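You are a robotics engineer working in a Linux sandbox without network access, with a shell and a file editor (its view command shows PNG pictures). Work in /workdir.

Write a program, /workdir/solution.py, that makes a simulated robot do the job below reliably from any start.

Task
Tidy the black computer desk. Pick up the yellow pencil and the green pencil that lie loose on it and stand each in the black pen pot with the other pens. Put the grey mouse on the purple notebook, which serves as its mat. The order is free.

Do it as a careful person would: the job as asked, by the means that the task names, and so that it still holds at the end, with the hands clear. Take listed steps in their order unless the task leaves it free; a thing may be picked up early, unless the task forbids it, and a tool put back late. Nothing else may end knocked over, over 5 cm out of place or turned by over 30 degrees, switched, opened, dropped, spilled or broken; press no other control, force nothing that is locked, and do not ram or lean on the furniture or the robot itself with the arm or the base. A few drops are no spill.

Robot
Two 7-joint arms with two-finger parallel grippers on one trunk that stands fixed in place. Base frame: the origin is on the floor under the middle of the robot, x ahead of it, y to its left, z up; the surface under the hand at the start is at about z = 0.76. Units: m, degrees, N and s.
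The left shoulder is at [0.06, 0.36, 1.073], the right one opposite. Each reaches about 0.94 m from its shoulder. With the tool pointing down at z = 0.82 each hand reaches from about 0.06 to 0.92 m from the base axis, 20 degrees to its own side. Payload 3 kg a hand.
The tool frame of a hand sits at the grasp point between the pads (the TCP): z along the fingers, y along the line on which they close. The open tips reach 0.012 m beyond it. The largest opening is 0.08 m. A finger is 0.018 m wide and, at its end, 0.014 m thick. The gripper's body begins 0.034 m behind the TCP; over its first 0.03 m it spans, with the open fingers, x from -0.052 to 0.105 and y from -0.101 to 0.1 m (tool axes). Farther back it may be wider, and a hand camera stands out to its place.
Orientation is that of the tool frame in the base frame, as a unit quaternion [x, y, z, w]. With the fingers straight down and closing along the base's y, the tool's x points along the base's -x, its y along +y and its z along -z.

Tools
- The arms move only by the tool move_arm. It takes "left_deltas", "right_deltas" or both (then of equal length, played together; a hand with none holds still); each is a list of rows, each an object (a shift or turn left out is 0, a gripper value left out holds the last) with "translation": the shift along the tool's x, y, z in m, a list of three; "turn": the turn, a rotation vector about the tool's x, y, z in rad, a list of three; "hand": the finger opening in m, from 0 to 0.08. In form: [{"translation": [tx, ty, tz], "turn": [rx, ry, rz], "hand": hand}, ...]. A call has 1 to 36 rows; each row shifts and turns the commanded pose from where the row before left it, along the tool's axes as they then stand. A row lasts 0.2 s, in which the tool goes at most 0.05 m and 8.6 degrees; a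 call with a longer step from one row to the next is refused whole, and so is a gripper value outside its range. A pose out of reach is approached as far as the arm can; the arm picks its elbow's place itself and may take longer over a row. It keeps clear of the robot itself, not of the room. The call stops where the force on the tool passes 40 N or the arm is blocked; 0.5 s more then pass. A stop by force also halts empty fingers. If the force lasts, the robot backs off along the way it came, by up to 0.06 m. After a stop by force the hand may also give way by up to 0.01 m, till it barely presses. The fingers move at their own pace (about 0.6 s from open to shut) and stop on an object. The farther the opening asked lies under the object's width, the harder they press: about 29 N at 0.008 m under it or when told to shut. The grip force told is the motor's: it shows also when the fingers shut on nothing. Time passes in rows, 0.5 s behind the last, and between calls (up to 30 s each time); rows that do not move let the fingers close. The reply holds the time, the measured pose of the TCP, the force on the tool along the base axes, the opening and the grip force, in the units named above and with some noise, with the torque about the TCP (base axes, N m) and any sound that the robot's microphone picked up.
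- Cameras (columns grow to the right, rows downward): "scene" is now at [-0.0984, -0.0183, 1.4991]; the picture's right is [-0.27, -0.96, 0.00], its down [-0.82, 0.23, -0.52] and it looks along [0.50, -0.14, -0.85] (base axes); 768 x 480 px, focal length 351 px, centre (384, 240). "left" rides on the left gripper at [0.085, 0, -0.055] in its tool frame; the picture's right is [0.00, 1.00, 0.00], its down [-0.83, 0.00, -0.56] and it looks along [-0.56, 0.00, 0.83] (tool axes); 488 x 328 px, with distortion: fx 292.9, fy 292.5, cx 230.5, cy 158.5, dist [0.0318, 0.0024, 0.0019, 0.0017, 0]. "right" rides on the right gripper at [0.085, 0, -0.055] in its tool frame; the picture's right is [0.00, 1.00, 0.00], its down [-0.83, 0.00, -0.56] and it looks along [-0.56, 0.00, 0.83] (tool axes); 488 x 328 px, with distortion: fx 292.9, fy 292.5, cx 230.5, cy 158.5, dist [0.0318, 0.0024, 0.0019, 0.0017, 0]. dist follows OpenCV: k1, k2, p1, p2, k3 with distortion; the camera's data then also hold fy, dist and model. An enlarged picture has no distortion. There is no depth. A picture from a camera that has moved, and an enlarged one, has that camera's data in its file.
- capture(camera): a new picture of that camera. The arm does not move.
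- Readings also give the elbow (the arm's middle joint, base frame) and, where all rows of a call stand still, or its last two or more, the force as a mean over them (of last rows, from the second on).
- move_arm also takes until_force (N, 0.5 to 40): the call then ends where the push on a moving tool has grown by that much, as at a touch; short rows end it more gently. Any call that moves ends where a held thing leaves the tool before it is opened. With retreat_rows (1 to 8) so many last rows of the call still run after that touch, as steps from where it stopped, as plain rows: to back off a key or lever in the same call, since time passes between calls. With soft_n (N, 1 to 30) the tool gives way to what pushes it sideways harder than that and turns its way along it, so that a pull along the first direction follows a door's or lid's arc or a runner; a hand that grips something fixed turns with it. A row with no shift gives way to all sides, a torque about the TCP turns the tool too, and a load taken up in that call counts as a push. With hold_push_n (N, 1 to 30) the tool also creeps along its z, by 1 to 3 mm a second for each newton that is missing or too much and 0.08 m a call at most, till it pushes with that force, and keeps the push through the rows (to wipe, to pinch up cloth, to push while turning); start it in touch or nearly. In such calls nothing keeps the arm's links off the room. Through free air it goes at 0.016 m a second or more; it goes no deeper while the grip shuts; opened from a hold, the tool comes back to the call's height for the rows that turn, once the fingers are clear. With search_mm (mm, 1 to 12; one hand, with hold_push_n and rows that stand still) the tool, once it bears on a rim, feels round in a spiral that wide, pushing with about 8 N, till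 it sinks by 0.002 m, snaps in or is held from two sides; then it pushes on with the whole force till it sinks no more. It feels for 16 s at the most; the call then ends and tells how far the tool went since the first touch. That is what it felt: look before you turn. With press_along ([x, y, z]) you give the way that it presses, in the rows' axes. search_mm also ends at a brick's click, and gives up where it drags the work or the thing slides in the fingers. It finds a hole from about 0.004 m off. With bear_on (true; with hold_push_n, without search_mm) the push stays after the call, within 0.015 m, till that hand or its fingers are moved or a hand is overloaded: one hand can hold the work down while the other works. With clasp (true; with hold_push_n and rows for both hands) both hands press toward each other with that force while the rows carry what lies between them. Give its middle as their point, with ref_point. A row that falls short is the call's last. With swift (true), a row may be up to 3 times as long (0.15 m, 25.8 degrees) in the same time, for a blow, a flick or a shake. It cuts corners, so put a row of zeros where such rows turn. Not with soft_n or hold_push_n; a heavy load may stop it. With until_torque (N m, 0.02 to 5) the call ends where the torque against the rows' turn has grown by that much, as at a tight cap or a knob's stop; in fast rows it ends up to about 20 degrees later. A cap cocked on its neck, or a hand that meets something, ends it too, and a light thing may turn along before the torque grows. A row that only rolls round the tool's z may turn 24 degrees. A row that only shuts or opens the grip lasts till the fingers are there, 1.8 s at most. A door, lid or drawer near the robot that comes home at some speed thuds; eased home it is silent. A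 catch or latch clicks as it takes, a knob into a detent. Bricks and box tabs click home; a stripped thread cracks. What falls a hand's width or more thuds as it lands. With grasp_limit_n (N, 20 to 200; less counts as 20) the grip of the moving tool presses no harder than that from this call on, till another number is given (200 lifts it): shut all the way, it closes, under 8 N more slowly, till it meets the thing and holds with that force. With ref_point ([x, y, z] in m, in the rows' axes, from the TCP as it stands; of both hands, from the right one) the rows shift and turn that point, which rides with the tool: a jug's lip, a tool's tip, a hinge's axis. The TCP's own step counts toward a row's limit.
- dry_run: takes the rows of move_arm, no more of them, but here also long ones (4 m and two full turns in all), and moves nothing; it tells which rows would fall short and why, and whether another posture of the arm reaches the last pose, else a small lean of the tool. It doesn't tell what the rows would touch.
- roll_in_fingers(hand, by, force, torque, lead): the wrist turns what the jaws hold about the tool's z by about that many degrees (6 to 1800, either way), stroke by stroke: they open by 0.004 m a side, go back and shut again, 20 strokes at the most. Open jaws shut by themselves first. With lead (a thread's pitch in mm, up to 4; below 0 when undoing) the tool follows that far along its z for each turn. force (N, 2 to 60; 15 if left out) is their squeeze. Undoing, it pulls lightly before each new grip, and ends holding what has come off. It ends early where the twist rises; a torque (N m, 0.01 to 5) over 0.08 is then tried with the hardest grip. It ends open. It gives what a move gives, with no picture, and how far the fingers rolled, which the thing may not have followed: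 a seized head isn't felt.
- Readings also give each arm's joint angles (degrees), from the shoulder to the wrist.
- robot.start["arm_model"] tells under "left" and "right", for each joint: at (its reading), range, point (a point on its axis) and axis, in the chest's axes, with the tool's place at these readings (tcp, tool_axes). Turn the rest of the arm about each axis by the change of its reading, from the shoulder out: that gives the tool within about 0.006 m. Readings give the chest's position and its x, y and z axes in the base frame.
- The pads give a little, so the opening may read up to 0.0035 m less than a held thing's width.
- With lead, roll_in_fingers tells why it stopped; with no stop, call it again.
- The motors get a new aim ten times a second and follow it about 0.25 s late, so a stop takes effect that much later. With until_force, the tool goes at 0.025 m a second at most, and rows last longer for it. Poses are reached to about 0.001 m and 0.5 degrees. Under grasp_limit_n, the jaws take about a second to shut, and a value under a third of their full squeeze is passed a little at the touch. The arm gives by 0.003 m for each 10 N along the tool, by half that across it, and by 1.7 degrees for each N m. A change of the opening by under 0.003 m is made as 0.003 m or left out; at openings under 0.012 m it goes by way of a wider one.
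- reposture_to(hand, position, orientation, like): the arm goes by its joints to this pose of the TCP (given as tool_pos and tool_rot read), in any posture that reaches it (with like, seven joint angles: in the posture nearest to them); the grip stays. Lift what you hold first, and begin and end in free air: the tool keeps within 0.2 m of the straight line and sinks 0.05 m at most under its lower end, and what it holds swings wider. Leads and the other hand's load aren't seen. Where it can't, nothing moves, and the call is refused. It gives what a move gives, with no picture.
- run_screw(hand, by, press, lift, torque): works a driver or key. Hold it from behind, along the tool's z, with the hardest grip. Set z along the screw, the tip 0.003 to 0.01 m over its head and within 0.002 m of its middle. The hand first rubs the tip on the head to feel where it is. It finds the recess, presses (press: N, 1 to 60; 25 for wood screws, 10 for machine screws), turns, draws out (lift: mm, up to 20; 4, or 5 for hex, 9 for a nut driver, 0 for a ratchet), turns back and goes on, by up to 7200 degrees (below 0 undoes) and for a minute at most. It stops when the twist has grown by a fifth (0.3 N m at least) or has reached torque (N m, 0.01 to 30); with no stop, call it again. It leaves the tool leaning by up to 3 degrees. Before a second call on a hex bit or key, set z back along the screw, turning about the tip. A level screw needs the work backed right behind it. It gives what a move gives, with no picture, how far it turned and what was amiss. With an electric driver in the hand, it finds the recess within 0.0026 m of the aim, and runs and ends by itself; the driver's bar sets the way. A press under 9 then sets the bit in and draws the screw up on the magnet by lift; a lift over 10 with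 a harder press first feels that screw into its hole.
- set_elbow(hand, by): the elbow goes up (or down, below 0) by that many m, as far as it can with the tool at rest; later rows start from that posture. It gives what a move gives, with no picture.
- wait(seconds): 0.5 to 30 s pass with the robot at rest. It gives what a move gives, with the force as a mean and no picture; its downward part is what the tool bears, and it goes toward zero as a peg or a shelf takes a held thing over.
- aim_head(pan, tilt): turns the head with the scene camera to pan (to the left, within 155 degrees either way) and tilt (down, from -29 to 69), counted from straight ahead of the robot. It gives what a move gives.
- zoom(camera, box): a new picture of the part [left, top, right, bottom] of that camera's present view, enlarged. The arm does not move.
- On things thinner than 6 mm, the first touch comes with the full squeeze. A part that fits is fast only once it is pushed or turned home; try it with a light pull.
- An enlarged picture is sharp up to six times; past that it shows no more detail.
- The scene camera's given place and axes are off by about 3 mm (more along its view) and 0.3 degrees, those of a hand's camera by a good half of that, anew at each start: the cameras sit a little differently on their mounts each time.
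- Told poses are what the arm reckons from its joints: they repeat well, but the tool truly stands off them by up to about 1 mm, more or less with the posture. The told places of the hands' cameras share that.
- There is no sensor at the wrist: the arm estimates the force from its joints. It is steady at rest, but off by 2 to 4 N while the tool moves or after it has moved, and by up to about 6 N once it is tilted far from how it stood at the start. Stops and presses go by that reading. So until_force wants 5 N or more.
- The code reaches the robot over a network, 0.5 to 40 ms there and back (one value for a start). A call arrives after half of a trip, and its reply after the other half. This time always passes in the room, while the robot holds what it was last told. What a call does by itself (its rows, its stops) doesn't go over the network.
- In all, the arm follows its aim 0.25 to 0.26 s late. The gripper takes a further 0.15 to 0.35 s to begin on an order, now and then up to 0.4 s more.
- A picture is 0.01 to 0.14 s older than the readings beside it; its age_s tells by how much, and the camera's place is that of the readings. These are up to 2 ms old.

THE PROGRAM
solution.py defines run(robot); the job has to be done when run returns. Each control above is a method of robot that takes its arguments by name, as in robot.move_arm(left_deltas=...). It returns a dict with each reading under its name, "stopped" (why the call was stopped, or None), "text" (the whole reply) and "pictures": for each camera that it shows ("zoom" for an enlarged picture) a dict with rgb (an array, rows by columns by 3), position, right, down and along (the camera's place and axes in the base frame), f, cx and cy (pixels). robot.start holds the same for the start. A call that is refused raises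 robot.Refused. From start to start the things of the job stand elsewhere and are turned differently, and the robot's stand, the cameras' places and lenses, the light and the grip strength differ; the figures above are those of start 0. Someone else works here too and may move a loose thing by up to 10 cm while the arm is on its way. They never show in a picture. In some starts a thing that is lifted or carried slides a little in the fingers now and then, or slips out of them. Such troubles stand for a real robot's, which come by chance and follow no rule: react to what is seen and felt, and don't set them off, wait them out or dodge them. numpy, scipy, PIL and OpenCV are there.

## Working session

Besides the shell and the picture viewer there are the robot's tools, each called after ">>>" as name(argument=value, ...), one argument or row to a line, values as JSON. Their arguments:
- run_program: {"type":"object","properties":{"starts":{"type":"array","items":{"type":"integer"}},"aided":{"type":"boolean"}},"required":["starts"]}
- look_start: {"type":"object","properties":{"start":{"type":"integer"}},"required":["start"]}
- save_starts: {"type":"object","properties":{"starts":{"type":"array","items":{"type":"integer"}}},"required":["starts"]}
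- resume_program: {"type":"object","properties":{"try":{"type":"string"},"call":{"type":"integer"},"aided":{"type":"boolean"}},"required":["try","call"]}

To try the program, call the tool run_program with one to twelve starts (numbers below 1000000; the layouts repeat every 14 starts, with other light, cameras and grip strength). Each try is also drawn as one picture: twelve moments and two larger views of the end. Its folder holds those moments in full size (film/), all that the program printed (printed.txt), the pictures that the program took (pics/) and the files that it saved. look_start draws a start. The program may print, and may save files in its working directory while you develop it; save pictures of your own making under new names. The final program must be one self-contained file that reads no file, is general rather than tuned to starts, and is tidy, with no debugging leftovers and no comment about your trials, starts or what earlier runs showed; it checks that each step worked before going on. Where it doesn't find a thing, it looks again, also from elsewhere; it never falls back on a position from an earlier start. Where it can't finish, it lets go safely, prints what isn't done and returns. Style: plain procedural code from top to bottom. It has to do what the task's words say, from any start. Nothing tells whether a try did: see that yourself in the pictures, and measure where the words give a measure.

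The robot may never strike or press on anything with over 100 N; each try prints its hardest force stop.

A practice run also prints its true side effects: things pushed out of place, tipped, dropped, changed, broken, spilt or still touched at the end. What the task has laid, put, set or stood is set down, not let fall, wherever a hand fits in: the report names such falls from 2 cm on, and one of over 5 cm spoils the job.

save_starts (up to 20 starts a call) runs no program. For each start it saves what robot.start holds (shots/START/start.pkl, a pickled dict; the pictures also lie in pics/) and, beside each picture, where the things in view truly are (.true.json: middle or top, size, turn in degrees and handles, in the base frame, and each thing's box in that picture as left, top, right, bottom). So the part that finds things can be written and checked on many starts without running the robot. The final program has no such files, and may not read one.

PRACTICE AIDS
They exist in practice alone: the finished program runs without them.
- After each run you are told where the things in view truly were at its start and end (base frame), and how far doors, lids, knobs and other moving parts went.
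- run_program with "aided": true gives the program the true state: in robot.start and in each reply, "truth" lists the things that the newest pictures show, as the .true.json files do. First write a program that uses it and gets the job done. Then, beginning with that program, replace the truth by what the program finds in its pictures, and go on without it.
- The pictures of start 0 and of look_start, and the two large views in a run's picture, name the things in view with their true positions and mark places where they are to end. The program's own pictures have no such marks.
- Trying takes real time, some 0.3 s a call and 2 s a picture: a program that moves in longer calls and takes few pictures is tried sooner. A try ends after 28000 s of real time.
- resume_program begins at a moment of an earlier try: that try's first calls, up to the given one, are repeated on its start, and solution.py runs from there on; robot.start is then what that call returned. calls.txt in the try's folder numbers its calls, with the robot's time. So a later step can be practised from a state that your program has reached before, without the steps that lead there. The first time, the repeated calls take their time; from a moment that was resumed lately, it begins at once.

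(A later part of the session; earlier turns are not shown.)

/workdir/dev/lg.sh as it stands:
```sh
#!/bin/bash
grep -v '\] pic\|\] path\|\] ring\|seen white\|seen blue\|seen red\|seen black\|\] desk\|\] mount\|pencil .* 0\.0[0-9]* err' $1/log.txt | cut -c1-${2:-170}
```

```bash
cd /workdir; cat dev/p4b_pot.py dev/p5_look.py dev/p6_survey.py dev/p6b_carry.py
```

```text
# ---------------------------------------------------------------- the pot and what stands in it

def ring_score(picture, centres):
    """How clearly the pot's rim and foot show in a picture, for these places of its middle."""
    radial = heading(np.arange(48) * np.pi / 24)
    tangent = np.cross(UP, radial)
    total = 0
    for radius, z, weight in ((POT_RADIUS, POT_RIM - 0.001, 1), (POT_RADIUS - 0.003, POT_RIM, 0.7), (POT_RADIUS, DESK_Z + 0.002, 0.4)):
        ring = centres[..., None, :] * [1, 1, 0] + radius * radial + z * UP
        across, along = (np.abs(sample(picture, picture["light"], ring + step) - sample(picture, picture["light"], ring - step))
                         for step in (0.001 * radial, 0.001 * tangent))
        total = total + weight * np.mean(np.tanh((across - along) / 0.1) * sample(picture, picture["clear"], ring), -1)
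    return total


def find_pot(picture, guess, reach):
    """The pot's middle within reach of a guess, or None."""
    for cell in (0.002, 0.0005):
        centres = guess + disc(reach, cell)
        scores = ring_score(picture, centres)
        guess, reach = centres[np.argmax(scores)], 0.003
    log("ring", guess.round(4), round(scores.max(), 2))  #DBG
    return guess if scores.max() > 0.7 else None


def reconcile(pictures, centres):
    """The pot's middle and the camera's shift on its mount that best explain where each picture shows the pot."""
    rows = [np.c_[np.zeros((3, 2)), 0.35 * np.eye(3)]]
    for picture, centre in zip(pictures, centres):
        sight = centre + 0.07 * UP - picture["position"]
        rows.append(np.c_[np.eye(2), (np.outer(sight, UP) / sight[2] - np.eye(3))[:2] @ camera_axes(picture).T])
    answer = np.linalg.lstsq(np.vstack(rows), np.r_[0, 0, 0, np.ravel(np.array(centres)[:, :2])], rcond=None)[0]
    return np.r_[answer[:2], DESK_Z], answer[2:]


def spot_pot(picture):
    """Roughly where the pot is, by the red of its pens, or None."""
    places = desk_map(0, 0.01, 0)
    red = likeness(picture, "red")
    scale = pixel_size(picture, world["desk"]["at"])
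    column = places[:, :, None] + np.linspace(0.01, 0.135, 8)[:, None] * UP
    scores = np.sqrt(sample(picture, blur(red, 0.015 / scale), column)).mean(-1)
    return places[np.unravel_index(np.argmax(scores), scores.shape)] if scores.max() > 0.15 else None


def disc(radius, cell):
    """A grid of level offsets within a radius."""
    steps = np.arange(-int(radius / cell), int(radius / cell) + 1) * cell
    points = grid(steps, steps, [0])
    return points[norm(points) <= radius]


def fit_stick(pictures, colour, others):
    """The foot and the top of the pen or pencil of a colour that stands in the pot, and how clearly it shows."""
    length, radius, first, cap = STICKS[colour]
    centre = world["pot"]["at"] * [1, 1, 0]
    shares = np.linspace(first, 0.9, 10)
    views = []
    for picture in pictures:
        size = radius / pixel_size(picture, centre + (POT_RIM + 0.02) * UP)
        free = picture["clear"].copy()
        for other, (foot, top) in others.items():
            ends = project(picture, np.array([foot, top])).astype(int).tolist()
            cv2.line(free, *ends, 0, int(2 * size * STICKS[other][1] / radius))
        body = likeness(picture, colour) * free
        top = likeness(picture, cap) * free if cap else 0 * body
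        spot = size * (0.5 if cap == "red" else 0.3)
        views.append((picture, blur(body, 0.4 * size) - 0.7 * blur(body, 1.6 * size),
                      np.sqrt(np.maximum(blur(top, spot) - blur(top, 3 * spot), 0))))

    def ends_of(x):
        foot = centre + np.stack([x[..., 0], x[..., 1], np.full(x.shape[:-1], POT_FLOOR)], -1)
        rim = centre + np.stack([x[..., 2], x[..., 3], np.full(x.shape[:-1], POT_RIM)], -1)
        return foot, foot + length * unit(rim - foot)

    def score(x):
        foot, top = ends_of(x)
        line = foot[..., None, :] + shares[:, None] * (top - foot)[..., None, :]
        outside = np.maximum(norm(x.reshape(x.shape[:-1] + (2, 2))) - POT_BORE + radius - 0.003, 0).sum(-1)
        return np.mean([sample(picture, body, line) @ (shares / shares.sum()) + 0.6 * sample(picture, cap, top)
                        for picture, body, cap in views], 0) - 30 * outside

    feet, rims = (disc(POT_BORE - radius + 0.002, cell)[:, :2] for cell in (0.007, 0.003))
    tries = np.c_[np.repeat(feet, len(rims), 0), np.tile(rims, (len(feet), 1))]
    best, value = refine(score, tries[np.argmax(score(tries))], [0.004, 0.004, 0.002, 0.002])
    return np.array(ends_of(best)), value


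# ---------------------------------------------------------------- looking

def camera_now(robot, camera):
    """A camera's data as it stands, without taking a picture."""
    data = dict(robot.start["pictures"][camera])
    if camera == "scene":
        return now.get("scene", data)
    place, rotation = tool(camera)
    data["position"] = place + rotation @ CAMERA_AT
    data["right"], data["down"], data["along"] = CAMERA_AXES @ rotation.T
    return data


def corrected(picture, camera, load):
    """The picture, prepared, with its camera where it has been found to sit."""
    keep(camera, picture)  #DBG
    picture = dict(picture, position=picture["position"] + mounts.get(camera, np.zeros(3)) @ camera_axes(picture))
    return prepare(picture, load)


def capture(robot, camera, load=None):
    picture = call(robot.capture, camera=camera)["pictures"][camera]
    if camera == "scene":
        now["scene"] = picture
    return corrected(picture, camera, load)


def enlarge(robot, camera, points, load=None):
    """An enlarged picture of the part of a camera's view that holds these points."""
    data = camera_now(robot, camera)
    full = np.array(data["rgb"].shape[1::-1])
    pixels = np.clip(project(data, points), 0, full)
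    size = full * np.clip(np.max(np.ptp(pixels, axis=0) / full), 1 / 6, 0.98)
    corner = np.clip((pixels.min(0) + pixels.max(0) - size) / 2, 0, full - size)
    box = np.r_[corner, corner + size].astype(int).tolist()
    return corrected(call(robot.zoom, camera=camera, box=box)["pictures"]["zoom"], camera, load)


def surroundings(place, reach, height=0.0):
    """Points round a place on the desk, from the desk's top up to a height."""
    ring = place * [1, 1, 0] + reach * heading(np.arange(8) * np.pi / 4)
    return np.vstack([ring + DESK_Z * UP, ring + (DESK_Z + height) * UP])


def hidden(eyes, target):
    """Whether the monitor stands between these eyes and the target."""
    if "desk" not in world:
        return np.zeros(eyes.shape[:-1], bool)
    frame, half = solids()[0]
    sight = target + np.linspace(0.05, 1, 40)[:, None] * (eyes[..., None, :] - target)
    return box_distance(into(frame, sight), half).min(-1) < 0.012


def view_poses(target, eyes, costs, load):
    """One-pose chains that put a hand's camera at one of these places, looking at the target."""
    costs = np.where(hidden(eyes, target), np.inf, costs)
    rolls = np.arange(12) * np.pi / 6
    along = np.repeat(unit(target - eyes), len(rolls), 0)
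    right = apply(swing(-UP, along), heading(np.tile(rolls, len(eyes))))
    rotations = np.stack([right, np.cross(along, right), along], -1) @ CAMERA_AXES
    places = np.repeat(eyes, len(rolls), 0) - rotations @ CAMERA_AT
    gap = hand_gap(places, rotations, hand_points(WIDE_OPEN, load), names(load))
    gap = np.minimum(gap, thing_gap(places - 0.2 * rotations[..., 2]) - 0.06)
    costs = np.repeat(costs, len(rolls)) + 3 * shortfall(gap, 0.06) + 0.6 * (1 + rotations[:, 2, 2])
    return places[:, None], rotations[:, None], np.where(gap > 0.02, costs, np.inf)


def eyes_around(target, distances, leans, bearings):
    """Places above a target, and each one's distance, lean from upright and bearing."""
    choice = grid(distances, leans, bearings)
    lean = choice[:, 1:2]
    return target + choice[:, :1] * (np.sin(lean) * heading(choice[:, 2]) + np.cos(lean) * UP), choice


def look_down(robot, side, target, distance, load=None):
    """Bring a hand's camera above the target. False where it cannot get there."""
    eyes, choice = eyes_around(target, distance * np.array([1, 1.25, 1.6]), [0.05, 0.3, 0.55, 0.8], np.arange(8) * np.pi / 4)
    costs = 2.5 * choice[:, 1] + choice[:, 0] / distance
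    return go_to(robot, side, view_poses(target, eyes, costs, load), load) is not None


def look_aslant(robot, side, target, distance, lean, before, load=None):
    """Bring a hand's camera to a view of the target at about that lean, unlike the views from the places before."""
    eyes, choice = eyes_around(target, distance * np.array([1, 1.2]), lean * np.array([0.7, 1, 1.3]), np.arange(18) * np.pi / 9)
    apart = np.min([norm(unit(eyes - target) - unit(eye - target)) for eye in before], 0)
    costs = 3 * np.abs(choice[:, 1] - lean) + choice[:, 0] / distance + 10 * shortfall(apart, 0.7)
    return go_to(robot, side, view_poses(target, eyes, np.where(apart > 0.25, costs, np.inf), load), load) is not None


def face(robot, target):
    """Turn the head to a place."""
    sight = target - camera_now(robot, "scene")["position"]
    tilt = np.degrees(np.arctan2(-sight[2], norm(sight[:2])))
    call(robot.aim_head, pan=float(np.clip(np.degrees(yaw_of(sight)), -150, 150)), tilt=float(np.clip(tilt, 0, 68)))
    return capture(robot, "scene")


def nearest_side(place):
    return sorted(SIDES, key=lambda side: norm(shoulder(side) - place))


# ---------------------------------------------------------------- the survey

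def middle_of(name):
    return world[name]["ends"].mean(0) if name in PENCILS else world[name]["at"]


def on_desk(place, margin):
    return box_distance(into(world["desk"], place)[..., :2], DESK_SIZE / 2) < margin


def notice(picture, name):
    """Look for a thing in a picture and note where it is. Returns whether it was seen."""
    if name in PENCILS:
        paint = find_paint(picture, name)
        found = None if paint is None else as_pencil(paint)
    elif name == "pot":
        rough = spot_pot(picture)
        centre = None if rough is None else find_pot(picture, rough, 0.08)
        found = None if centre is None else {"at": centre}
    else:
        found = {"mouse": find_mouse, "notebook": find_notebook, "keyboard": find_keyboard}[name](picture)
    if found:
        world[name] = found
    seen(name, found)  #DBG
    return bool(found)


def search(robot, name, load=None):
    """Look all over the desk for a thing: with the head, then from above with the hands."""
    last = middle_of(name) if name in world else world["desk"]["at"]
    spots = out_of(world["desk"], grid([-0.1], [-0.28, 0, 0.28], [0]))
    for spot in spots[np.argsort(norm(spots - last))]:
        for side in [load["side"]] if load else nearest_side(spot):
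            if make_room(robot, side) and look_down(robot, side, spot, 0.42, load):
                if notice(capture(robot, side, load), name):
                    return True
                break
    return False


def find_the_desk(robot):
    for side in SIDES:
        draw_back(robot, side)
    desk = find_desk(capture(robot, "scene"))
    for pan in (0, -45, 45, -90, 90):
        if desk:
            break
        desk = find_desk(face(robot, 0.7 * heading(np.radians(pan)) + 0.9 * UP))
    if desk:
        world["desk"] = desk
    return bool(desk)


def survey(robot):
    """Find the desk and the things on it."""
    if not find_the_desk(robot):
        return False
    for side in SIDES:
        rest(robot, side)
    picture = face(robot, world["desk"]["at"])
    world["desk"] = find_desk(picture) or world["desk"]
    picture = prepare(picture)
    for name in SIZE:
        notice(picture, name)
    for y in (-0.2, 0.2):
        half = enlarge(robot, "scene", out_of(world["desk"], grid([-0.3, 0.3], [y - 0.25, y + 0.25], [0])))
        for name in ("pot", "mouse") + PENCILS:
            if name not in world:
                notice(half, name)
    for name in ("pot", "keyboard", "notebook", "mouse") + PENCILS:
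        if name not in world:
            search(robot, name)
    return True


def locate(robot, side, name, load=None):
    """Look closely at a thing where it was last seen, and farther round if it is not there. Returns the picture, or None."""
    for distance in (0.28, 0.42, 0.28, None, 0.28):
        if distance is None:
            if not search(robot, name, load) or not make_room(robot, side):
                break
        elif look_down(robot, side, middle_of(name), distance, load):
            before, picture = middle_of(name), capture(robot, side, load)
            if notice(picture, name) and distance < 0.3 and norm(middle_of(name) - before) < 0.08:
                return picture
    return None


def study_pot(robot, side, load=None):
    """Look at the pot from several sides, and note where it is and how everything stands in it."""
    pictures, centres = [], []
    for _ in range(6):
        target = world["pot"]["at"] + 0.11 * UP
        if pictures:
            there = look_aslant(robot, side, target, 0.27, 0.55, [picture["position"] for picture in pictures], load)
        else:
            there = look_down(robot, side, target, 0.27, load)
        if not there:
            break
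        picture = enlarge(robot, side, surroundings(world["pot"]["at"], 0.06, 0.19), load)
        centre = find_pot(picture, world["pot"]["at"], 0.03)
        if centre is None or pictures and norm(centre - centres[0]) > 0.012:
            pictures, centres = [], []
            if not notice(capture(robot, side, load), "pot") and not search(robot, "pot", load):
                break
            continue
        world["pot"]["at"] = centre
        pictures.append(picture)
        centres.append(centre)
        if len(pictures) == 4:
            break
    if len(pictures) < 2:
        return False
    centre, error = reconcile(pictures, centres)
    if side not in mounts:
        mounts[side] = error
    world["pot"] = {"at": centre, "sticks": {}, "side": side}
    pictures = [dict(picture, position=picture["position"] + centre - own) for picture, own in zip(pictures, centres)]
    for colour in STICKS:
        if colour not in names(load):
            ends, score = fit_stick(pictures, colour, world["pot"]["sticks"])
            seen(colour, {"ends": ends, "score": score})  #DBG
            if score > 0.2:
                world["pot"]["sticks"][colour] = ends
                world.pop(colour, None)
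    seen("pot", world["pot"]); log("mount", side, (error * 1000).round(1))  #DBG
    return True


def pot_has_moved(robot, load):
    """Whether the head's camera shows the pot somewhere else than where it was studied."""
    centre = world["pot"]["at"]
    picture = enlarge(robot, "scene", surroundings(centre, 0.12, 0.1), load)
    centres = centre + disc(0.11, 0.0025)
    scores = ring_score(picture, centres)
    there = scores[norm(centres - centre) < 0.015].max()
    log("pot check", round(there, 2), round(scores.max(), 2), (1000 * (centres[scores.argmax()] - centre)).round(), "clear", sample(picture, picture["clear"], centre + POT_RADIUS * heading(np.arange(12) * np.pi / 6) + 0.098 * UP).mean().round(2))  #DBG
    return scores.max() > max(there + 0.2, 0.75)


# ---------------------------------------------------------------- taking up and setting down

def take_up(robot, side, load, opening):
    """Shut the fingers and lift a little. Returns whether the load came along; if not, the hand is open and clear."""
    set_fingers(robot, side, 0)
    log("shut", now[side + "_width"], now[side + "_grip_force"])  #DBG
    if abs(now[side + "_width"] - load["width"]) < 0.003 + 0.1 * load["width"]:
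        shift(robot, side, 0.02 * UP, 0.005)
        if holds(side, load):
            return True
    log("missed", load["name"], now[side + "_width"])  #DBG
    set_fingers(robot, side, opening)
    shift(robot, side, 0.07 * UP)
    return False


def note_left(load):
    """Note a load as lying right under the hand, where it has been set down or lost."""
    place, rotation = tool(load["side"])
    foot, yaw = place + rotation @ load["foot"], yaw_of(rotation @ load["axes"][:, 0])
    thing = as_thing(np.r_[foot[:2], yaw], floor_at(foot))
    if load["name"] in PENCILS:
        thing = {"ends": thing["at"] + PENCIL_RADIUS * UP + np.outer([-0.5, 0.5], PENCIL_LENGTH * heading(yaw))}
    world[load["name"]] = thing


def placings(load, feet, yaws, costs, skip=()):
    """Chains that set a load down level, with its middle over these places."""
    rotations = turn(UP, yaws) @ load["axes"].T
    places = feet - rotations @ load["foot"]
    gap = hand_gap(places, rotations, hand_points(load["width"] + 0.017, load), names(load) + skip)
    return stack(places, rotations, np.where(gap > 0.01, costs + 4 * shortfall(gap, 0.035), np.inf), [0.03 * UP])


def on_free_desk(load, side):
    """Placings on the bare desk, where that arm can take the load up again."""
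    feet = desk_map(0, 0.025, -0.06).reshape(-1, 3)
    feet = feet[thing_gap(feet, names(load)) > 0.045]
    reach = norm((feet - shoulder(side))[:, :2])
    costs = 30 * np.maximum(reach - 0.62, 0) + 20 * np.maximum(0.35 - reach, 0) + 2 * norm(feet - tool(load["side"])[0])
    yaws = np.arange(12) * np.pi / 6
    feet, costs, yaws = np.repeat(feet, len(yaws), 0), np.repeat(costs, len(yaws)), np.tile(yaws, len(feet))
    points = placed(feet, turn(UP, yaws), (load["points"] - load["foot"]) @ load["axes"])
    return placings(load, feet, yaws, np.where(on_desk(points, -0.03).all(1), costs, np.inf))


def set_down(robot, load):
    """Lower a load from just above its place till it stands, let go and lift the hand off."""
    side = load["side"]
    place, rotation = tool(side)
    foot = place + rotation @ load["foot"]
    place = place - (foot[2] - DESK_Z - floor_at(foot)) * UP
    glide(robot, side, [(place + 0.018 * UP, rotation)], 0.005, until_force=9)
    touch_down(robot, side, place - 0.003 * UP, rotation)
    note_left(load)
    set_fingers(robot, side, min(load["width"] + 0.017, WIDE_OPEN))
    shift(robot, side, 0.07 * UP)


def lay_aside(robot, load, side):
    """Set a load down on the bare desk, in reach of that arm."""
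    there = go_to(robot, load["side"], on_free_desk(load, side), load, names(load)) is not None
    if not holds(load["side"], load):
        note_left(load)
    elif there or on_desk(tool(load["side"])[0], -0.03):
        set_down(robot, load)
```

```bash
cd /workdir; cat dev/p7_pencil.py dev/p8_mouse.py dev/p9_run.py dev/dbg.py dev/dbg_run.py
```

```text
# ---------------------------------------------------------------- the pencils

def locate_pencil(robot, side, name):
    """Look closely at a pencil; from two sides if it may lie on something."""
    picture = locate(robot, side, name)
    if not picture:
        return False
    first = world[name]
    length = norm(first["paint"][1] - first["paint"][0])
    gap = thing_gap(np.linspace(*first["ends"], 20), (name,)).min()
    log("lies", round(length, 4), round(gap, 4))  #DBG
    if gap > 0.002 and abs(length - np.ptp(PAINT)) < 0.005:
        return True
    if look_aslant(robot, side, middle_of(name), 0.28, 0.55, [picture["position"]]):
        other = capture(robot, side)
        paint = find_paint(other, name)
        if paint is not None and norm(paint.mean(0) - middle_of(name)) < 0.04:
            paint = min(paint, paint[::-1], key=lambda ends: norm(ends - first["paint"]).sum())
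            heights = DESK_Z + PENCIL_TOP + np.arange(0, 0.1, 0.001)[:, None, None]
            here, there = at_height(picture, first["paint"], heights), at_height(other, paint, heights)
            steps = np.argmin(norm(here - there), 0)
            world[name] = as_pencil(here[np.where(steps > 4, steps, 0), [0, 1]])
            seen(name, world[name]); log("raised", steps)  #DBG
    return True


def pencil_grasps(name):
    """Chains for grasps near either end of a pencil, the fingers reaching down to what it lies on; and which end."""
    ends = world[name]["ends"]
    choice = grid([0, 1], [0, 0.01, 0.025, 0.06], np.radians([10, 0, 20, 35]))
    near, tilt = choice[:, 0].astype(int), choice[:, 2:]
    along = unit(ends[1 - near] - ends[near])
    across = unit(np.cross(along, UP))
    above = np.cross(across, along)
    fingers = np.sin(tilt) * along - np.cos(tilt) * above
    rotations = np.stack([np.cross(across, fingers), across, fingers], -1)
    corner = ends[near] + (np.where(near, 0.012, 0.007) + choice[:, 1])[:, None] * along - PENCIL_RADIUS * above
    places = corner - rotations @ np.array([-FINGER_HALF_WIDTH, 0, FINGERTIP])
    raised = corner[:, 2:] > DESK_Z + 0.005
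    points = [box_points(low, high, 0.009) for low, high in hand_boxes(PENCIL_OPENING)[len(HAND_BOXES):]]
    gap = hand_gap(places + 0.014 * raised * UP, rotations, np.vstack(points + [hand_points(PENCIL_OPENING)]), (name,))
    costs = near + 80 * choice[:, 1] + 8 * np.abs(tilt[:, 0] - np.radians(10)) + 5 * shortfall(gap, 0.008) + 2 * raised[:, 0]
    costs += 3 * ~on_desk(corner, -0.01)
    return stack(places, rotations, np.where(gap > 0, costs, np.inf), [0.1 * UP, 0.025 * UP]), near


def pencil_load(side, name, near, ends):
    """A held pencil, by the end that is gripped and by its near and far end in tool axes."""
    along = unit(ends[1] - ends[0])
    above = unit(np.cross([0, 1, 0], along))
    return {"name": name, "side": side, "width": 0.007, "near": near, "ends": ends, "points": np.linspace(*ends, 12),
            "grip": ends[0] - along * ends[0, 0] / along[0], "foot": ends.mean(0) - PENCIL_RADIUS * above,
            "axes": np.stack([along, np.cross(above, along), above], 1)}


def grasped(side, name, near, place, rotation):
    """The load that a hand has once it shuts on a pencil at this pose."""
    return pencil_load(side, name, near, (world[name]["ends"][[near, 1 - near]] - place) @ rotation * [1, 0, 1])


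def pick_pencil(robot, side, name):
    """Pick a pencil up by one end. Returns the load, or None."""
    set_fingers(robot, side, PENCIL_OPENING)
    for _ in range(3):
        if not locate_pencil(robot, side, name):
            return None
        chains, near = pencil_grasps(name)
        grasp = go_to(robot, side, chains, skip=(name,))
        if grasp is None:
            return None
        glide(robot, side, [(chains[0][grasp, 1], chains[1][grasp, 1])], 0.015)
        picture = capture(robot, side)
        ends = track_pencil(picture, name, near[grasp])
        seen(name, None if ends is None else {"ends": ends})  #DBG
        if ends is not None:
            world[name] = {"ends": ends}
            if "keyboard" in world:
                world["keyboard"] = find_keyboard(picture, world["keyboard"]) or world["keyboard"]
            places, rotations, costs = pencil_grasps(name)[0]
            log("grasp", grasp, costs[grasp].round(2), costs.min().round(2))  #DBG
            if np.isfinite(costs[grasp]):
                break
        shift(robot, side, 0.08 * UP)
    else:
        return None
    place, rotation = places[grasp, -1], rotations[grasp, -1]
    glide(robot, side, [(place + 0.017 * UP, rotation)], 0.005)
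    if touch_down(robot, side, place - 0.001 * UP, rotation) > 0.006:
        shift(robot, side, 0.08 * UP)
        return None
    load = grasped(side, name, near[grasp], *tool(side))
    return load if take_up(robot, side, load, PENCIL_OPENING) else None


def check_hold(robot, load):
    """See how the pencil sits in the fingers, and correct the load if it has slid. Returns whether it had."""
    data = camera_now(robot, load["side"])
    pictures = [enlarge(robot, load["side"], data["position"] + data["along"] + np.outer(rows, data["down"]))
                for rows in ((-0.52, -0.12), (-0.13, 0.27), (0.2, 0.55))]
    ends = held_pencil(pictures, load)
    inhand(load); log("held", None if ends is None else ((ends - load["ends"]) * 1000).round().tolist())  #DBG
    if ends is None or norm(ends[1] - load["ends"][1]) < 0.007:
        return False
    load.update(pencil_load(load["side"], load["name"], load["near"], ends))
    return True


def free_lines(avoid):
    """Lines along which a pencil goes into the pot clear of the pens, to rest on the rim: feet, ways up and costs."""
    centre = world["pot"]["at"] * [1, 1, 0]
    feet, outward = disc(POT_BORE - 0.012, 0.003), heading(np.arange(48) * np.pi / 24)
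    feet, outward = np.repeat(feet, len(outward), 0), np.tile(outward, (len(feet), 1))
    run = (POT_BORE - PENCIL_RADIUS) * outward - feet
    leaning, skew = np.sum(run * outward, 1), norm(np.cross(run, outward))
    steady = (leaning > 0.012) & (leaning < 0.045) & (skew < 0.5 * leaning)
    feet, outward, run, leaning, skew = (part[steady] for part in (feet, outward, run, leaning, skew))
    feet = centre + feet + POT_FLOOR * UP
    resting, going = (unit(run - back * outward + (POT_RIM - POT_FLOOR) * UP) for back in (0, 0.008))
    reach = np.linspace(0, 0.19, 28)[:, None]
    points = np.concatenate([feet[:, None] + reach * direction[:, None] for direction in (going, resting)], 1)
    gaps = [segment_distance(points, *ends).min(1) - STICKS[colour][1] for colour, ends in world["pot"].get("sticks", {}).items()]
    gaps += [norm(points - point).min(1) for point in avoid]
    gap = np.min(gaps + [np.full(len(feet), 0.03)], 0) - PENCIL_RADIUS
    costs = 8 * shortfall(gap, 0.014) + 25 * np.abs(leaning - 0.02) + skew / leaning
    marks, left, best = np.c_[feet, 0.03 * outward], costs.copy(), []
    for _ in range(40):
        best.append(np.argmin(left))
        left[norm(marks - marks[best[-1]]) < 0.007] = np.inf
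    DBGV["line"] = np.repeat(gap[best], 24)  #DBG
    return feet[best], going[best], costs[best]


def insertions(load, avoid=()):
    """Chains that lower a held pencil into the pot."""
    rolls = np.arange(24) * np.pi / 12
    feet, ups, costs = (np.repeat(part, len(rolls), 0) for part in free_lines(avoid))
    near, far = load["ends"]
    rotations = turn(ups, np.resize(rolls, len(ups))) @ swing(unit(near - far), ups)
    places = feet - rotations @ far
    sticks = world["pot"].get("sticks", {})
    rim = world["pot"]["at"] * [1, 1, 0] + POT_RIM * UP + (POT_RADIUS - 0.003) * heading(np.arange(24) * np.pi / 12)
    around = np.vstack([rim] + [np.linspace(ends.mean(0), ends[1], 9) for ends in sticks.values()])
    radii = np.r_[np.full(len(rim), 0.003), np.repeat([STICKS[colour][1] for colour in sticks], 9)]
    local = (around - places[:, None]) @ rotations
    close = np.min([(box_distance(local - (low + high) / 2, (high - low) / 2) - radii).min(1)
                    for low, high in hand_boxes(PENCIL_OPENING)], 0)
    points = hand_points(PENCIL_OPENING)
    gap = np.min([hand_gap(places + rise * ups, rotations, points, ("pot", load["name"])) for rise in (0, 0.1, 0.19)], 0)
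    costs = costs + 5 * shortfall(close, 0.012) + 3 * shortfall(gap, 0.03)
    DBGV.update(close=close, gap=gap)  #DBG
    return stack(places, rotations, np.where((close > -0.002) & (gap > 0.008), costs, np.inf), [0.19 * ups, 0.1 * ups])


def stand_pencil(robot, load):
    """Lower a held pencil into the pot and let go of it there. Returns whether it got that far."""
    side, blocked = load["side"], []
    check_hold(robot, load)
    for _ in range(6):
        chains = insertions(load, blocked)
        way = go_to(robot, side, chains, load, names(load))
        if way is None:
            return False
        (over, _, seat), rotation = chains[0][way], chains[1][way, 0]
        up = unit(over - seat)
        log("insert", {k: round(float(v[way]), 4) for k, v in DBGV.items()}, "lean", np.degrees(np.arccos(up[2])).round(1), "cost", chains[2][way].round(2), chains[2].min().round(2))  #DBG
        if check_hold(robot, load):
            continue
        if not pot_has_moved(robot, load):
            stopped = glide(robot, side, [(seat + 0.018 * up, rotation)], 0.005, until_force=8)
            log("lowered", stopped, now[side + "_force"])  #DBG
            if holds(side, load):
                touch_down(robot, side, tool(side)[0] - 0.021 * up, rotation)
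            short = (tool(side)[0] - seat) @ up
            inhand(load)  #DBG
            if not holds(side, load) or short < 0.025 and not pot_has_moved(robot, load):
                set_fingers(robot, side, PENCIL_OPENING)
                shift(robot, side, 0.07 * up, 0.01)
                return True
            blocked.append(tool(side)[0] + rotation @ load["ends"][1])
            glide(robot, side, [(over, rotation)], 0.01)
        if not holds(side, load) or not study_pot(robot, side, load):
            break
    return False


def pencil_arm(name):
    """The arm that can best take a pencil from where it lies to the pot, or else one that can at least take it up."""
    ranked = []
    chains, near = pencil_grasps(name)
    for side in SIDES:
        for cost, grasp, _ in postures_for(side, chains, (name,))[:1]:
            load = grasped(side, name, near[grasp], chains[0][grasp, -1], chains[1][grasp, -1])
            onward = postures_for(side, insertions(load), (name,))
            ranked.append((cost + (onward[0][0] if onward else 100) - (side == world["pot"].get("side")), side))
    log("arms", name, ranked)  #DBG
    return min(ranked)[1] if ranked else nearest_side(middle_of(name))[0]


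def tidy_pencil(robot, name):
    """One try at standing a pencil in the pot."""
    if not all(thing in world or search(robot, thing) for thing in ("pot", name)):
        return
    for side in SIDES:
        rest(robot, side)
    side = pencil_arm(name)
    if world["pot"].get("side") != side and not study_pot(robot, side) or in_pot(name):
        return
    load = pick_pencil(robot, side, name)
    if not load:
        return
    if not stand_pencil(robot, load) and holds(side, load):
        lay_aside(robot, load, SIDES[side == "left"])
        return
    note_left(load)
    study_pot(robot, side)


def in_pot(name):
    return name in world.get("pot", {}).get("sticks", {})


# ---------------------------------------------------------------- the mouse

def mouse_grasps():
    """Chains for grasps from above across the mouse's waist."""
    mouse = world["mouse"]
    choice = grid([0, np.pi], np.radians([0, -10, 10, -20, 20, -30, 30]))
    rotations = turn(UP, mouse["yaw"] + choice[:, 0]) @ turn([0, 1, 0], choice[:, 1]) @ np.diag([-1.0, 1.0, -1.0])
    places = out_of(mouse, np.array([-0.012, 0, 0.017])) + 0.01 * np.abs(choice[:, 1:]) * UP
    gap = hand_gap(places, rotations, hand_points(WIDE_OPEN), ("mouse",))
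    costs = 4 * np.abs(choice[:, 1]) + 5 * shortfall(gap, 0.015)
    back = -rotations[..., 2]
    return stack(places, rotations, np.where(gap > -0.002, costs, np.inf), [0.06 * back + 0.05 * UP, 0.06 * back])


def mouse_load(side, place, rotation):
    """The load that a hand has once it shuts on the mouse at this pose."""
    mouse = world["mouse"]
    return {"name": "mouse", "side": side, "width": SIZE["mouse"][1], "up": rotation[2],
            "points": (out_of(mouse, mouse_shell()[::2]) - place) @ rotation,
            "foot": (mouse["at"] - place) @ rotation, "axes": rotation.T @ turn(UP, mouse["yaw"])}


def pick_mouse(robot, side):
    """Pick the mouse up. Returns the load, or None."""
    set_fingers(robot, side, WIDE_OPEN)
    for _ in range(3):
        if not locate(robot, side, "mouse"):
            return None
        chains = mouse_grasps()
        grasp = go_to(robot, side, chains, skip=("mouse",))
        if grasp is None:
            return None
        glide(robot, side, [(chains[0][grasp, 1], chains[1][grasp, 1])], 0.015)
        mouse = find_mouse(capture(robot, side), world["mouse"])
        seen("mouse", mouse)  #DBG
        if mouse and norm(mouse["at"] - world["mouse"]["at"]) < 0.015:
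            world["mouse"] = mouse
            places, rotations, costs = mouse_grasps()
            if np.isfinite(costs[grasp]):
                break
        shift(robot, side, 0.05 * UP)
    else:
        return None
    place, rotation = places[grasp, -1], rotations[grasp, -1]
    glide(robot, side, [(places[grasp, 1], rotation)], 0.005)
    stopped = glide(robot, side, [(place, rotation)], 0.005, until_force=8)
    log("down", stopped)  #DBG
    if norm(tool(side)[0] - place) > 0.008:
        shift(robot, side, 0.08 * UP)
        return None
    load = mouse_load(side, *tool(side))
    return load if take_up(robot, side, load, WIDE_OPEN) else None


def margins(poses):
    """How far the mouse lies inside the notebook's edges, at these poses in the notebook's frame."""
    return -box_distance(posed(poses, mouse_shell())[..., :2], SIZE["notebook"][:2] / 2).max(-1)


def on_notebook(load):
    """Placings that leave the mouse wholly on the notebook, best in its middle."""
    notebook = world["notebook"]
    poses = grid(np.arange(-0.06, 0.061, 0.015), np.arange(-0.04, 0.041, 0.01), np.arange(24) * np.pi / 12)
    poses = poses[margins(poses) > 0.008]
    feet = out_of(notebook, np.c_[poses[:, :2], np.full(len(poses), SIZE["notebook"][2])])
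    costs = 30 * norm(poses[:, :2]) + 3 * shortfall(margins(poses), 0.04)
    return placings(load, feet, notebook["yaw"] + poses[:, 2], costs, ("notebook",))


def put_on_notebook(robot, load):
    """Carry the mouse over the notebook, see that this is still there, and set the mouse down. Returns whether it did."""
    side = load["side"]
    for _ in range(3):
        if go_to(robot, side, on_notebook(load), load, ("mouse", "notebook")) is None:
            break
        before = world["notebook"]
        pictures = capture(robot, side, load), enlarge(robot, "scene", surroundings(before["at"], 0.24), load)
        found = find_notebook(*pictures, guess=before)
        inhand(load); seen("notebook", found)  #DBG
        if found is before:
            set_down(robot, load)
            return True
        if found:
            world["notebook"] = found
        elif not locate(robot, side, "notebook", load):
            break
    return False


def mouse_arms():
    """The arm that is to take the mouse up, and the one that is to put it on the notebook."""
    chains = mouse_grasps()
    takers = {side: ways[0][1] for side in SIDES for ways in [postures_for(side, chains, ("mouse",))] if ways}
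    for side, grasp in takers.items():
        load = mouse_load(side, chains[0][grasp, -1], chains[1][grasp, -1])
        if postures_for(side, on_notebook(load), ("mouse", "notebook")):
            return side, side
    return next(iter(takers), nearest_side(world["mouse"]["at"])[0]), nearest_side(world["notebook"]["at"])[0]


def tidy_mouse(robot):
    """One try at putting the mouse on the notebook, or within reach of the arm that can."""
    if not all(thing in world or search(robot, thing) for thing in ("mouse", "notebook")):
        return
    for side in SIDES:
        rest(robot, side)
    side, putter = mouse_arms()
    log("arms mouse", side, putter)  #DBG
    if side == putter and not locate(robot, side, "notebook"):
        return
    load = pick_mouse(robot, side)
    if not load:
        return
    if side == putter and put_on_notebook(robot, load):
        picture = locate(robot, side, "mouse")
        if picture and notice(picture, "notebook"):
            world["mouse"] = (find_mouse(picture, world["mouse"]) or world["mouse"]) | {"checked": True}
    elif holds(side, load):
        lay_aside(robot, load, SIDES[side == "left"])
    else:
        note_left(load)


def on_mat():
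    """Whether the mouse has been seen lying wholly on the notebook."""
    if not world.get("mouse", {}).get("checked"):
        return False
    mouse, notebook = world["mouse"], world["notebook"]
    return margins(np.r_[into(notebook, mouse["at"])[:2], mouse["yaw"] - notebook["yaw"]]) > 0.002


# ---------------------------------------------------------------- the job

def run(robot):
    now.update({key: value for key, value in robot.start.items() if key != "pictures"})
    learn_arms(robot.start)
    if not survey(robot):
        print("Nothing is done: the desk was not found.")
        return
    for name in PENCILS:
        for _ in range(4):
            if not in_pot(name):
                log("=== try", name)  #DBG
                tidy_pencil(robot, name)
    for _ in range(6):
        if not on_mat():
            log("=== try mouse")  #DBG
            tidy_mouse(robot)
    for side in SIDES:
        rest(robot, side)
    left = [f"the {name} is not in the pot" for name in PENCILS if not in_pot(name)]
    left += [] if on_mat() else ["the mouse is not on the notebook"]
    print("Not done: " + "; ".join(left) + "." if left else "All done.")
import pickle, time
KEPT=[]; TAG=['']; LOG=[]
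def log(*a):
    LOG.append(' '.join(['[%.0f]'%now.get('time',0)]+[str(x) for x in a]))
def keep(camera,picture):
    KEPT.append({'tag':TAG[0],'camera':camera,'pic':{k:(v if k!='rgb' else cv2.imencode('.png',v)[1]) for k,v in picture.items()},'truth':now.get('truth'),'now':{k:v for k,v in now.items() if k not in('scene','truth','text','arm_model')},'world':pickle.loads(pickle.dumps({k:{a:b for a,b in v.items() if a not in('views',)} for k,v in world.items()}))})
    log('pic',len(KEPT)-1,camera,TAG[0])
def dump():
    pickle.dump(KEPT,open('kept.pkl','wb')); open('log.txt','w').write('\n'.join(LOG)+'\n')
DBGV={}; TRUE={}
def truths(n):
    for t in now.get('truth',[]): TRUE[t['name'],t.get('id',0) if t['name'] not in('pen','pencil') else tuple(t['box'] if 0 else [0])]=t
    return [t for t in now.get('truth',[]) if t['name'] in n]
def seen(name,f):
    if not f: return log('seen',name,None)
    c=f['ends'].mean(0) if 'ends' in f else f['at']
    tn={'pot':('pen pot',),'mouse':('computer mouse',),'notebook':('notebook',),'keyboard':('keyboard',),'white':('marker pen',)}.get(name,('pencil',) if name in PENCILS else ('pen',))
    T=truths(tn); s=''
    if T:
        t=min(T,key=lambda t:norm(c-t['centre'])); y=f['yaw']-np.pi/2 if 'yaw' in f else yaw_of(f['ends'][1]-f['ends'][0]) if 'ends' in f else 0
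        s='err %s yaw %.0f tilt %s'%(((c-t['centre'])*1000).round().astype(int)[:3 if 'ends' in f else 2],(np.degrees(y)-t['yaw']+180)%360-180,t.get('tilt'))
    log('seen',name,c.round(3),round(f.get('score',0),2),s)
def inhand(load):
    T=truths(('pencil',) if load['name'] in PENCILS else ('computer mouse',)); p,R=tool(load['side'])
    if not T: return log('inhand ?',now[load['side']+'_width'])
    t=min(T,key=lambda t:norm(p-t['centre'])); c=(np.array(t['centre'])-p)@R
    log('inhand',load['name'],'true',(c*1000).round(1),'model',(load['points'].mean(0)*1000).round(1),'w',now[load['side']+'_width'],'tilt',t.get('tilt'),'z',t.get('foot_top_z'))
run_job=run
def run(robot):
    import traceback
    try: run_job(robot)
    except Exception: print(traceback.format_exc()[-900:]); log(traceback.format_exc())
    finally: dump()
```

```bash
cd /workdir; ls runs | tail -8; ls runs/013_start6 | head -20; dev/lg.sh runs/013_start6 130 | grep -v 'seen\|touch\|lies\|grasp' | head -70
```

```text
010_start24
010_start25
011_start1
012_start2
012_start6
013_start1
013_start2
013_start6
calls.txt
film
film.png
kept.pkl
log.txt
pics
printed.txt
solution.py
[8] notebook fit 0.62 None
[8] === try yellow pencil
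[8] arms yellow pencil [(np.float64(2.00813679952362), 'left'), (np.float64(1.1307890311734476), 'right')]
[45] shut 0.0066 36.8
[46] inhand yellow pencil true [72.5 -0.2 22.6] model [71.1  0.  22.7] w 0.0066 tilt 0 z [0.779, 0.787]
[46] held [[0.0, 0.0, -0.0], [-0.0, -1.0, 2.0]]
[51] follow off [ 31.   9.   7. 130.  20.  45. -46.] [ 35.2   9.8   7.  136.6   8.7  40.5 -40.4] stopped (right hand): the held th
[74] === try yellow pencil
[80] arms yellow pencil [(np.float64(4.6084526951196825), 'left'), (np.float64(4.103657581959328), 'right')]
[99] shut 0.0063 36.9
[101] inhand yellow pencil true [64.8 -0.2 21.9] model [66.1  0.  21.3] w 0.0063 tilt 127 z [0.777, 0.788]
[101] held [[1.0, -0.0, -0.0], [1.0, 0.0, 2.0]]
[116] insert {'line': 0.0099, 'close': 0.0041, 'gap': 0.0364} lean 2.9 cost 3.06 1.39
[116] inhand yellow pencil true [64.3 -0.2 21.5] model [66.1  0.  21.3] w 0.0063 tilt 92 z [0.956, 1.129]
[116] held [[1.0, 0.0, 0.0], [1.0, -0.0, 0.0]]
[116] pot check 0.97 0.97 [-2. -3.  0.] clear 1.0
[124] lowered None [-1.3, -1.7, 1.3]
[127] inhand yellow pencil true [64.6 -0.1 21.9] model [66.1  0.  21.3] w 0.0063 tilt 92 z [0.765, 0.937]
[127] pot check 0.6 0.73 [-73.  17.   0.] clear 0.42
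[165] === try green pencil
[171] arms green pencil [(np.float64(8.903137790410483), 'left'), (np.float64(12.627211903367709), 'right')]
[230] shut 0.0066 36.4
[231] inhand green pencil true [72.6  0.3 23.4] model [71.5  0.  22.8] w 0.0066 tilt 0 z [0.78, 0.787]
[231] held [[-1.0, -0.0, -0.0], [-1.0, 1.0, -1.0]]
[234] follow off [ 13.  21.   1. 133.  26.  30.  24.] [ 12.8  20.6   1.2 133.6  25.3  30.   24.4] stopped (left hand): the held th
[259] === try green pencil
[264] arms green pencil [(np.float64(6.345163528075659), 'left'), (np.float64(12.138808353982654), 'right')]
[278] shut 0.0066 37.1
[279] inhand green pencil true [67.1  0.3 21.4] model [70.6  0.  22. ] w 0.0066 tilt 18 z [0.777, 0.787]
[279] held [[-5.0, -0.0, -1.0], [-5.0, 1.0, -1.0]]
[296] insert {'line': 0.0046, 'close': 0.0041, 'gap': 0.0372} lean 3.7 cost 6.05 3.48
[296] inhand green pencil true [61.2 -0.4 39.2] model [70.6  0.  22. ] w 0.0066 tilt 102 z [0.963, 1.132]
[296] held [[-1.0, 0.0, -6.0], [-19.0, -2.0, 46.0]]
[302] insert {'line': 0.0046, 'close': 0.0035, 'gap': 0.0396} lean 3.7 cost 6.44 3.04
[302] inhand green pencil true [62.  -0.4 38.1] model [60.8 -0.9 42.2] w 0.0066 tilt 85 z [0.956, 1.128]
[302] held [[-0.0, -0.0, 3.0], [10.0, 1.0, -19.0]]
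[308] insert {'line': 0.0046, 'close': 0.0038, 'gap': 0.041} lean 3.7 cost 6.27 3.09
[308] inhand green pencil true [62.  -0.1 38.8] model [65.7 -0.6 33.8] w 0.0066 tilt 92 z [0.957, 1.129]
[308] held [[-0.0, -0.0, 0.0], [1.0, 1.0, -2.0]]
[308] pot check 1.12 1.12 [ 2. -3.  0.] clear 1.0
[317] lowered None [1.8, 1.5, 3.1]
[320] inhand green pencil true [70.5  1.6 15.1] model [65.7 -0.6 33.8] w 0.0066 tilt 97 z [0.764, 0.936]
[320] pot check 0.61 0.61 [ 2. -3.  0.] clear 0.33
[345] === try green pencil
[351] arms green pencil []
[382] === try green pencil
[385] arms green pencil []
[401] === try mouse
[404] arms mouse right right
[416] notebook fit 0.81 None
[446] down None
[448] shut 0.0623 37.0
[452] follow off [ 11.   3. -13. 144. -15.  27.  63.] [  8.1   7.2 -11.7 143.3 -15.9  23.4  65.3] stopped (right hand): the held t
[452] === try mouse
[456] arms mouse right left
[471] down None
[473] shut 0.0623 36.6
[477] follow off [-13.  -3.   8. 136.   8.  55.  38.] [-18.   -0.7  13.  136.2   8.1  51.2  38. ] stopped (right hand): the held t
[477] === try mouse
[479] arms mouse right left
[483] === try mouse
[486] arms mouse right left
[539] === try mouse
[543] arms mouse right left
[602] === try mouse
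[606] arms mouse right left
```

```bash
cd /workdir; head -c 1500 runs/013_start6/calls.txt; echo; tail -5 runs/013_start6/calls.txt | cut -c1-200
```

```text
1 3.1 s move_arm
2 4.6 s move_arm
3 4.6 s capture
4 6.0 s reposture_to
5 7.0 s reposture_to
6 8.2 s aim_head
7 8.2 s capture
8 9.3 s zoom
9 10.0 s zoom
10 13.5 s reposture_to
11 14.7 s reposture_to
12 16.0 s reposture_to
13 16.0 s zoom
14 18.3 s reposture_to
15 18.3 s zoom
16 19.9 s reposture_to
17 21.1 s reposture_to
18 22.4 s reposture_to
19 22.4 s zoom
20 24.8 s reposture_to
21 26.7 s reposture_to
22 29.4 s reposture_to
23 29.4 s zoom
24 32.1 s move_arm
25 33.7 s reposture_to
26 35.2 s reposture_to
27 36.6 s reposture_to
28 36.6 s capture
29 38.5 s reposture_to
30 40.0 s move_arm
31 40.0 s capture
32 41.0 s move_arm
33 43.3 s move_arm
34 44.9 s move_arm
35 46.4 s move_arm
36 46.4 s zoom
37 46.4 s zoom
38 46.5 s zoom
39 49.2 s reposture_to
40 50.2 s reposture_to
41 50.8 s reposture_to
42 53.0 s reposture_to
43 53.0 s zoom
44 54.5 s reposture_to
45 55.7 s reposture_to
46 56.9 s reposture_to
47 56.9 s zoom
48 58.4 s reposture_to
49 59.7 s reposture_to
50 61.0 s reposture_to
51 61.0 s zoom
52 62.9 s reposture_to
53 63.9 s reposture_to
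54 64.9 s reposture_to
55 65.9 s reposture_to
56 66.9 s reposture_to
57 67.9 s reposture_to
58 68.9 s reposture_to
59 70.0 s reposture_to
60 71.0 s reposture_to
61 72.0 s reposture_to
62 73.1 s reposture_to
63 74.1 s reposture_to
64 74.1 s zoom
65 76.6 s reposture_to
66 78.2 s reposture_to
67 79.8 s reposture_to
68 82.7 s move_arm
69 85.0 s reposture_to
70 85.0 s capture
71 86.7 s reposture_to
72 86.7 s capture
73 88.3 s reposture_to
74 88.3 s ca
577 669.4 s capture
578 670.6 s move_arm
579 672.0 s reposture_to
580 673.4 s reposture_to
581 674.8 s reposture_to
```

```bash
cd /workdir; grep -n 'pic\|seen green\|seen yellow' runs/013_start6/log.txt | awk -F'[][]' '$2>318 && $2<402' | cut -c1-120; cat dev/show.py; cat dev/off.py; cat dev/sim.py; grep -o '"name": "[^"]*"[^}]*' shots/1/pics/*scene.true.json | grep -i pencil | cut -c1-300
```

```text
239:[320] pic 61 scene 
242:[334] pic 62 left 
245:[335] pic 63 left 
248:[340] pic 64 left 
251:[345] pic 65 left 
257:[345] seen yellow pencil [ 0.538 -0.204  0.85 ] 0.37 err [0 1 1] yaw -9 tilt 101
258:[345] seen green pencil [ 0.53  -0.212  0.849] 0.19 err [-4  1  2] yaw 179 tilt 105
265:[356] pic 66 right 
268:[357] pic 67 right 
271:[362] pic 68 right 
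274:[366] pic 69 right 
280:[366] seen yellow pencil [ 0.534 -0.204  0.85 ] 0.29 err [-4  1  1] yaw -27 tilt 101
281:[366] seen green pencil [ 0.531 -0.211  0.851] 0.16 err [-3  2  4] yaw 89 tilt 105
285:[371] pic 70 right 
286:[371] seen green pencil None
288:[373] pic 71 right 
289:[373] seen green pencil None
291:[374] pic 72 right 
292:[374] seen green pencil None
294:[376] pic 73 right 
295:[376] seen green pencil None
297:[378] pic 74 right 
298:[378] seen green pencil None
301:[382] pic 75 left 
302:[382] seen green pencil None
307:[390] pic 76 right 
308:[390] seen green pencil None
310:[391] pic 77 right 
311:[391] seen green pencil None
313:[393] pic 78 right 
314:[393] seen green pencil None
316:[394] pic 79 right 
317:[394] seen green pencil None
319:[396] pic 80 right 
320:[396] seen green pencil None
323:[401] pic 81 left 
324:[401] seen green pencil None
# show.py rundir cols scale i j k ...  -> v/show.png
from off import *
K=kept(sys.argv[1]); ims=[]
for i in sys.argv[4:]:
    im=bgr(K[int(i)]); cv2.putText(im,'%s %s t=%.0f'%(i,K[int(i)]['camera'],K[int(i)]['now']['time']),(3,14),0,0.5,(0,255,255),1)
    ims.append(cv2.resize(im,(int(im.shape[1]*328/im.shape[0]),328),interpolation=cv2.INTER_AREA))
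tile(ims,int(sys.argv[2]),'v/show.png',float(sys.argv[3]))
import sys,pickle,json,time,numpy as np
def load(parts):
    G={'log':print}
    exec(compile(''.join(open('dev/'+p).read() for p in parts),'sol','exec'),G); return G
def truth(s):
    seen={}
    for k in [x for x in range(s%14,400,14)]:
      for c in ['scene','left','right']:
        try: T=json.load(open(f'shots/{k}/pics/000_{c}.true.json'))['things']
        except Exception: continue
        for t in T: seen[(t['name'],tuple(np.round(t['centre'],2)))]=t
    return list(seen.values())
import cv2,glob
def kept(d):
    K=pickle.load(open(d+'/kept.pkl','rb'))
    for k in K: k['pic']['rgb']=cv2.imdecode(k['pic']['rgb'],1)
    return K
def bgr(k): return np.ascontiguousarray(k['pic']['rgb'][...,::-1])
from tile import tile
# offline worlds from kept data
from off import *
G=load(['p0_head.py','dbg.py','p1_kin.py','p2_move.py','p3_see.py','p4_find.py','p4b_pot.py','p5_look.py','p6_survey.py','p6b_carry.py','p7_pencil.py','p8_mouse.py']); G['log']=lambda *a:0; globals().update(G)
import os
D=sorted(glob.glob('runs/009_*')+glob.glob('runs/010_*'),key=lambda d:int(d.split('start')[1])%14)
def make(d):
    K=kept(d); s=int(d.split('start')[1]); learn_arms(pickle.load(open(f'shots/{s}/start.pkl','rb'))); world.clear()
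    h=[k for k in K if k['tag']=='head'][0]; now.update(h['now']); world['desk']=find_desk(h['pic']); T=truth(s)
    for t in T:
        c=np.array(t['centre']); y=np.radians(t['yaw']); at=np.r_[c[:2],DESK_Z]
        if t['name']=='pen pot': world['pot']={'at':at}
        n={'keyboard':'keyboard','notebook':'notebook','computer mouse':'mouse'}.get(t['name'])
        if n: world[n]={'at':at,'yaw':y+np.pi/2}
        if t['name']=='pencil': world[PENCILS[int(into(world['desk'],c)[1]>0.2)]]={'ends':c+np.outer([-0.087,0.088],heading(y))}
    if 'mouse' not in world: world['mouse']={'at':np.array([0.173,-0.74,0.76]),'yaw':np.radians(92)}
    P=[]
    for k in K:
        if k['tag']=='pot': now.update(k['now']); P.append(prepare(k['pic']))
    for p in P: p['position']=p['position']+world['pot']['at']-find_pot(p,world['pot']['at'],0.02)
    S={}
    for col in('white','blue','red','black'): S[col],v=fit_stick(P,col,S)
    world['pot']['sticks']=S; now.update(h['now'])
    return s,pickle.loads(pickle.dumps((dict(arms),dict(now),dict(world))))
if not os.path.exists('v/worlds.pkl'): pickle.dump([make(d) for d in D],open('v/worlds.pkl','wb'))
WORLDS=pickle.load(open('v/worlds.pkl','rb'))
def enter(w):
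    a,n,wo=pickle.loads(pickle.dumps(w)); arms.update(a); now.update(n); world.clear(); world.update(wo)
"name": "pencil", "centre": [0.325, -0.084, 0.764], "size": [0.172, 0.008, 0.008], "yaw": -90.0, "tilt": 0, "foot_top_z": [0.76, 0.768], "box": [336, 226, 411, 242]
"name": "pencil", "centre": [0.365, 0.263, 0.764], "size": [0.172, 0.008, 0.008], "yaw": 177.0, "tilt": 9, "foot_top_z": [0.759, 0.768], "box": [214, 214, 222, 283]
```

```bash
cd /workdir; python3 dev/show.py runs/013_start6 4 0.8 62 63 64 65 66 67 68 69
```

```text
(no output)
```

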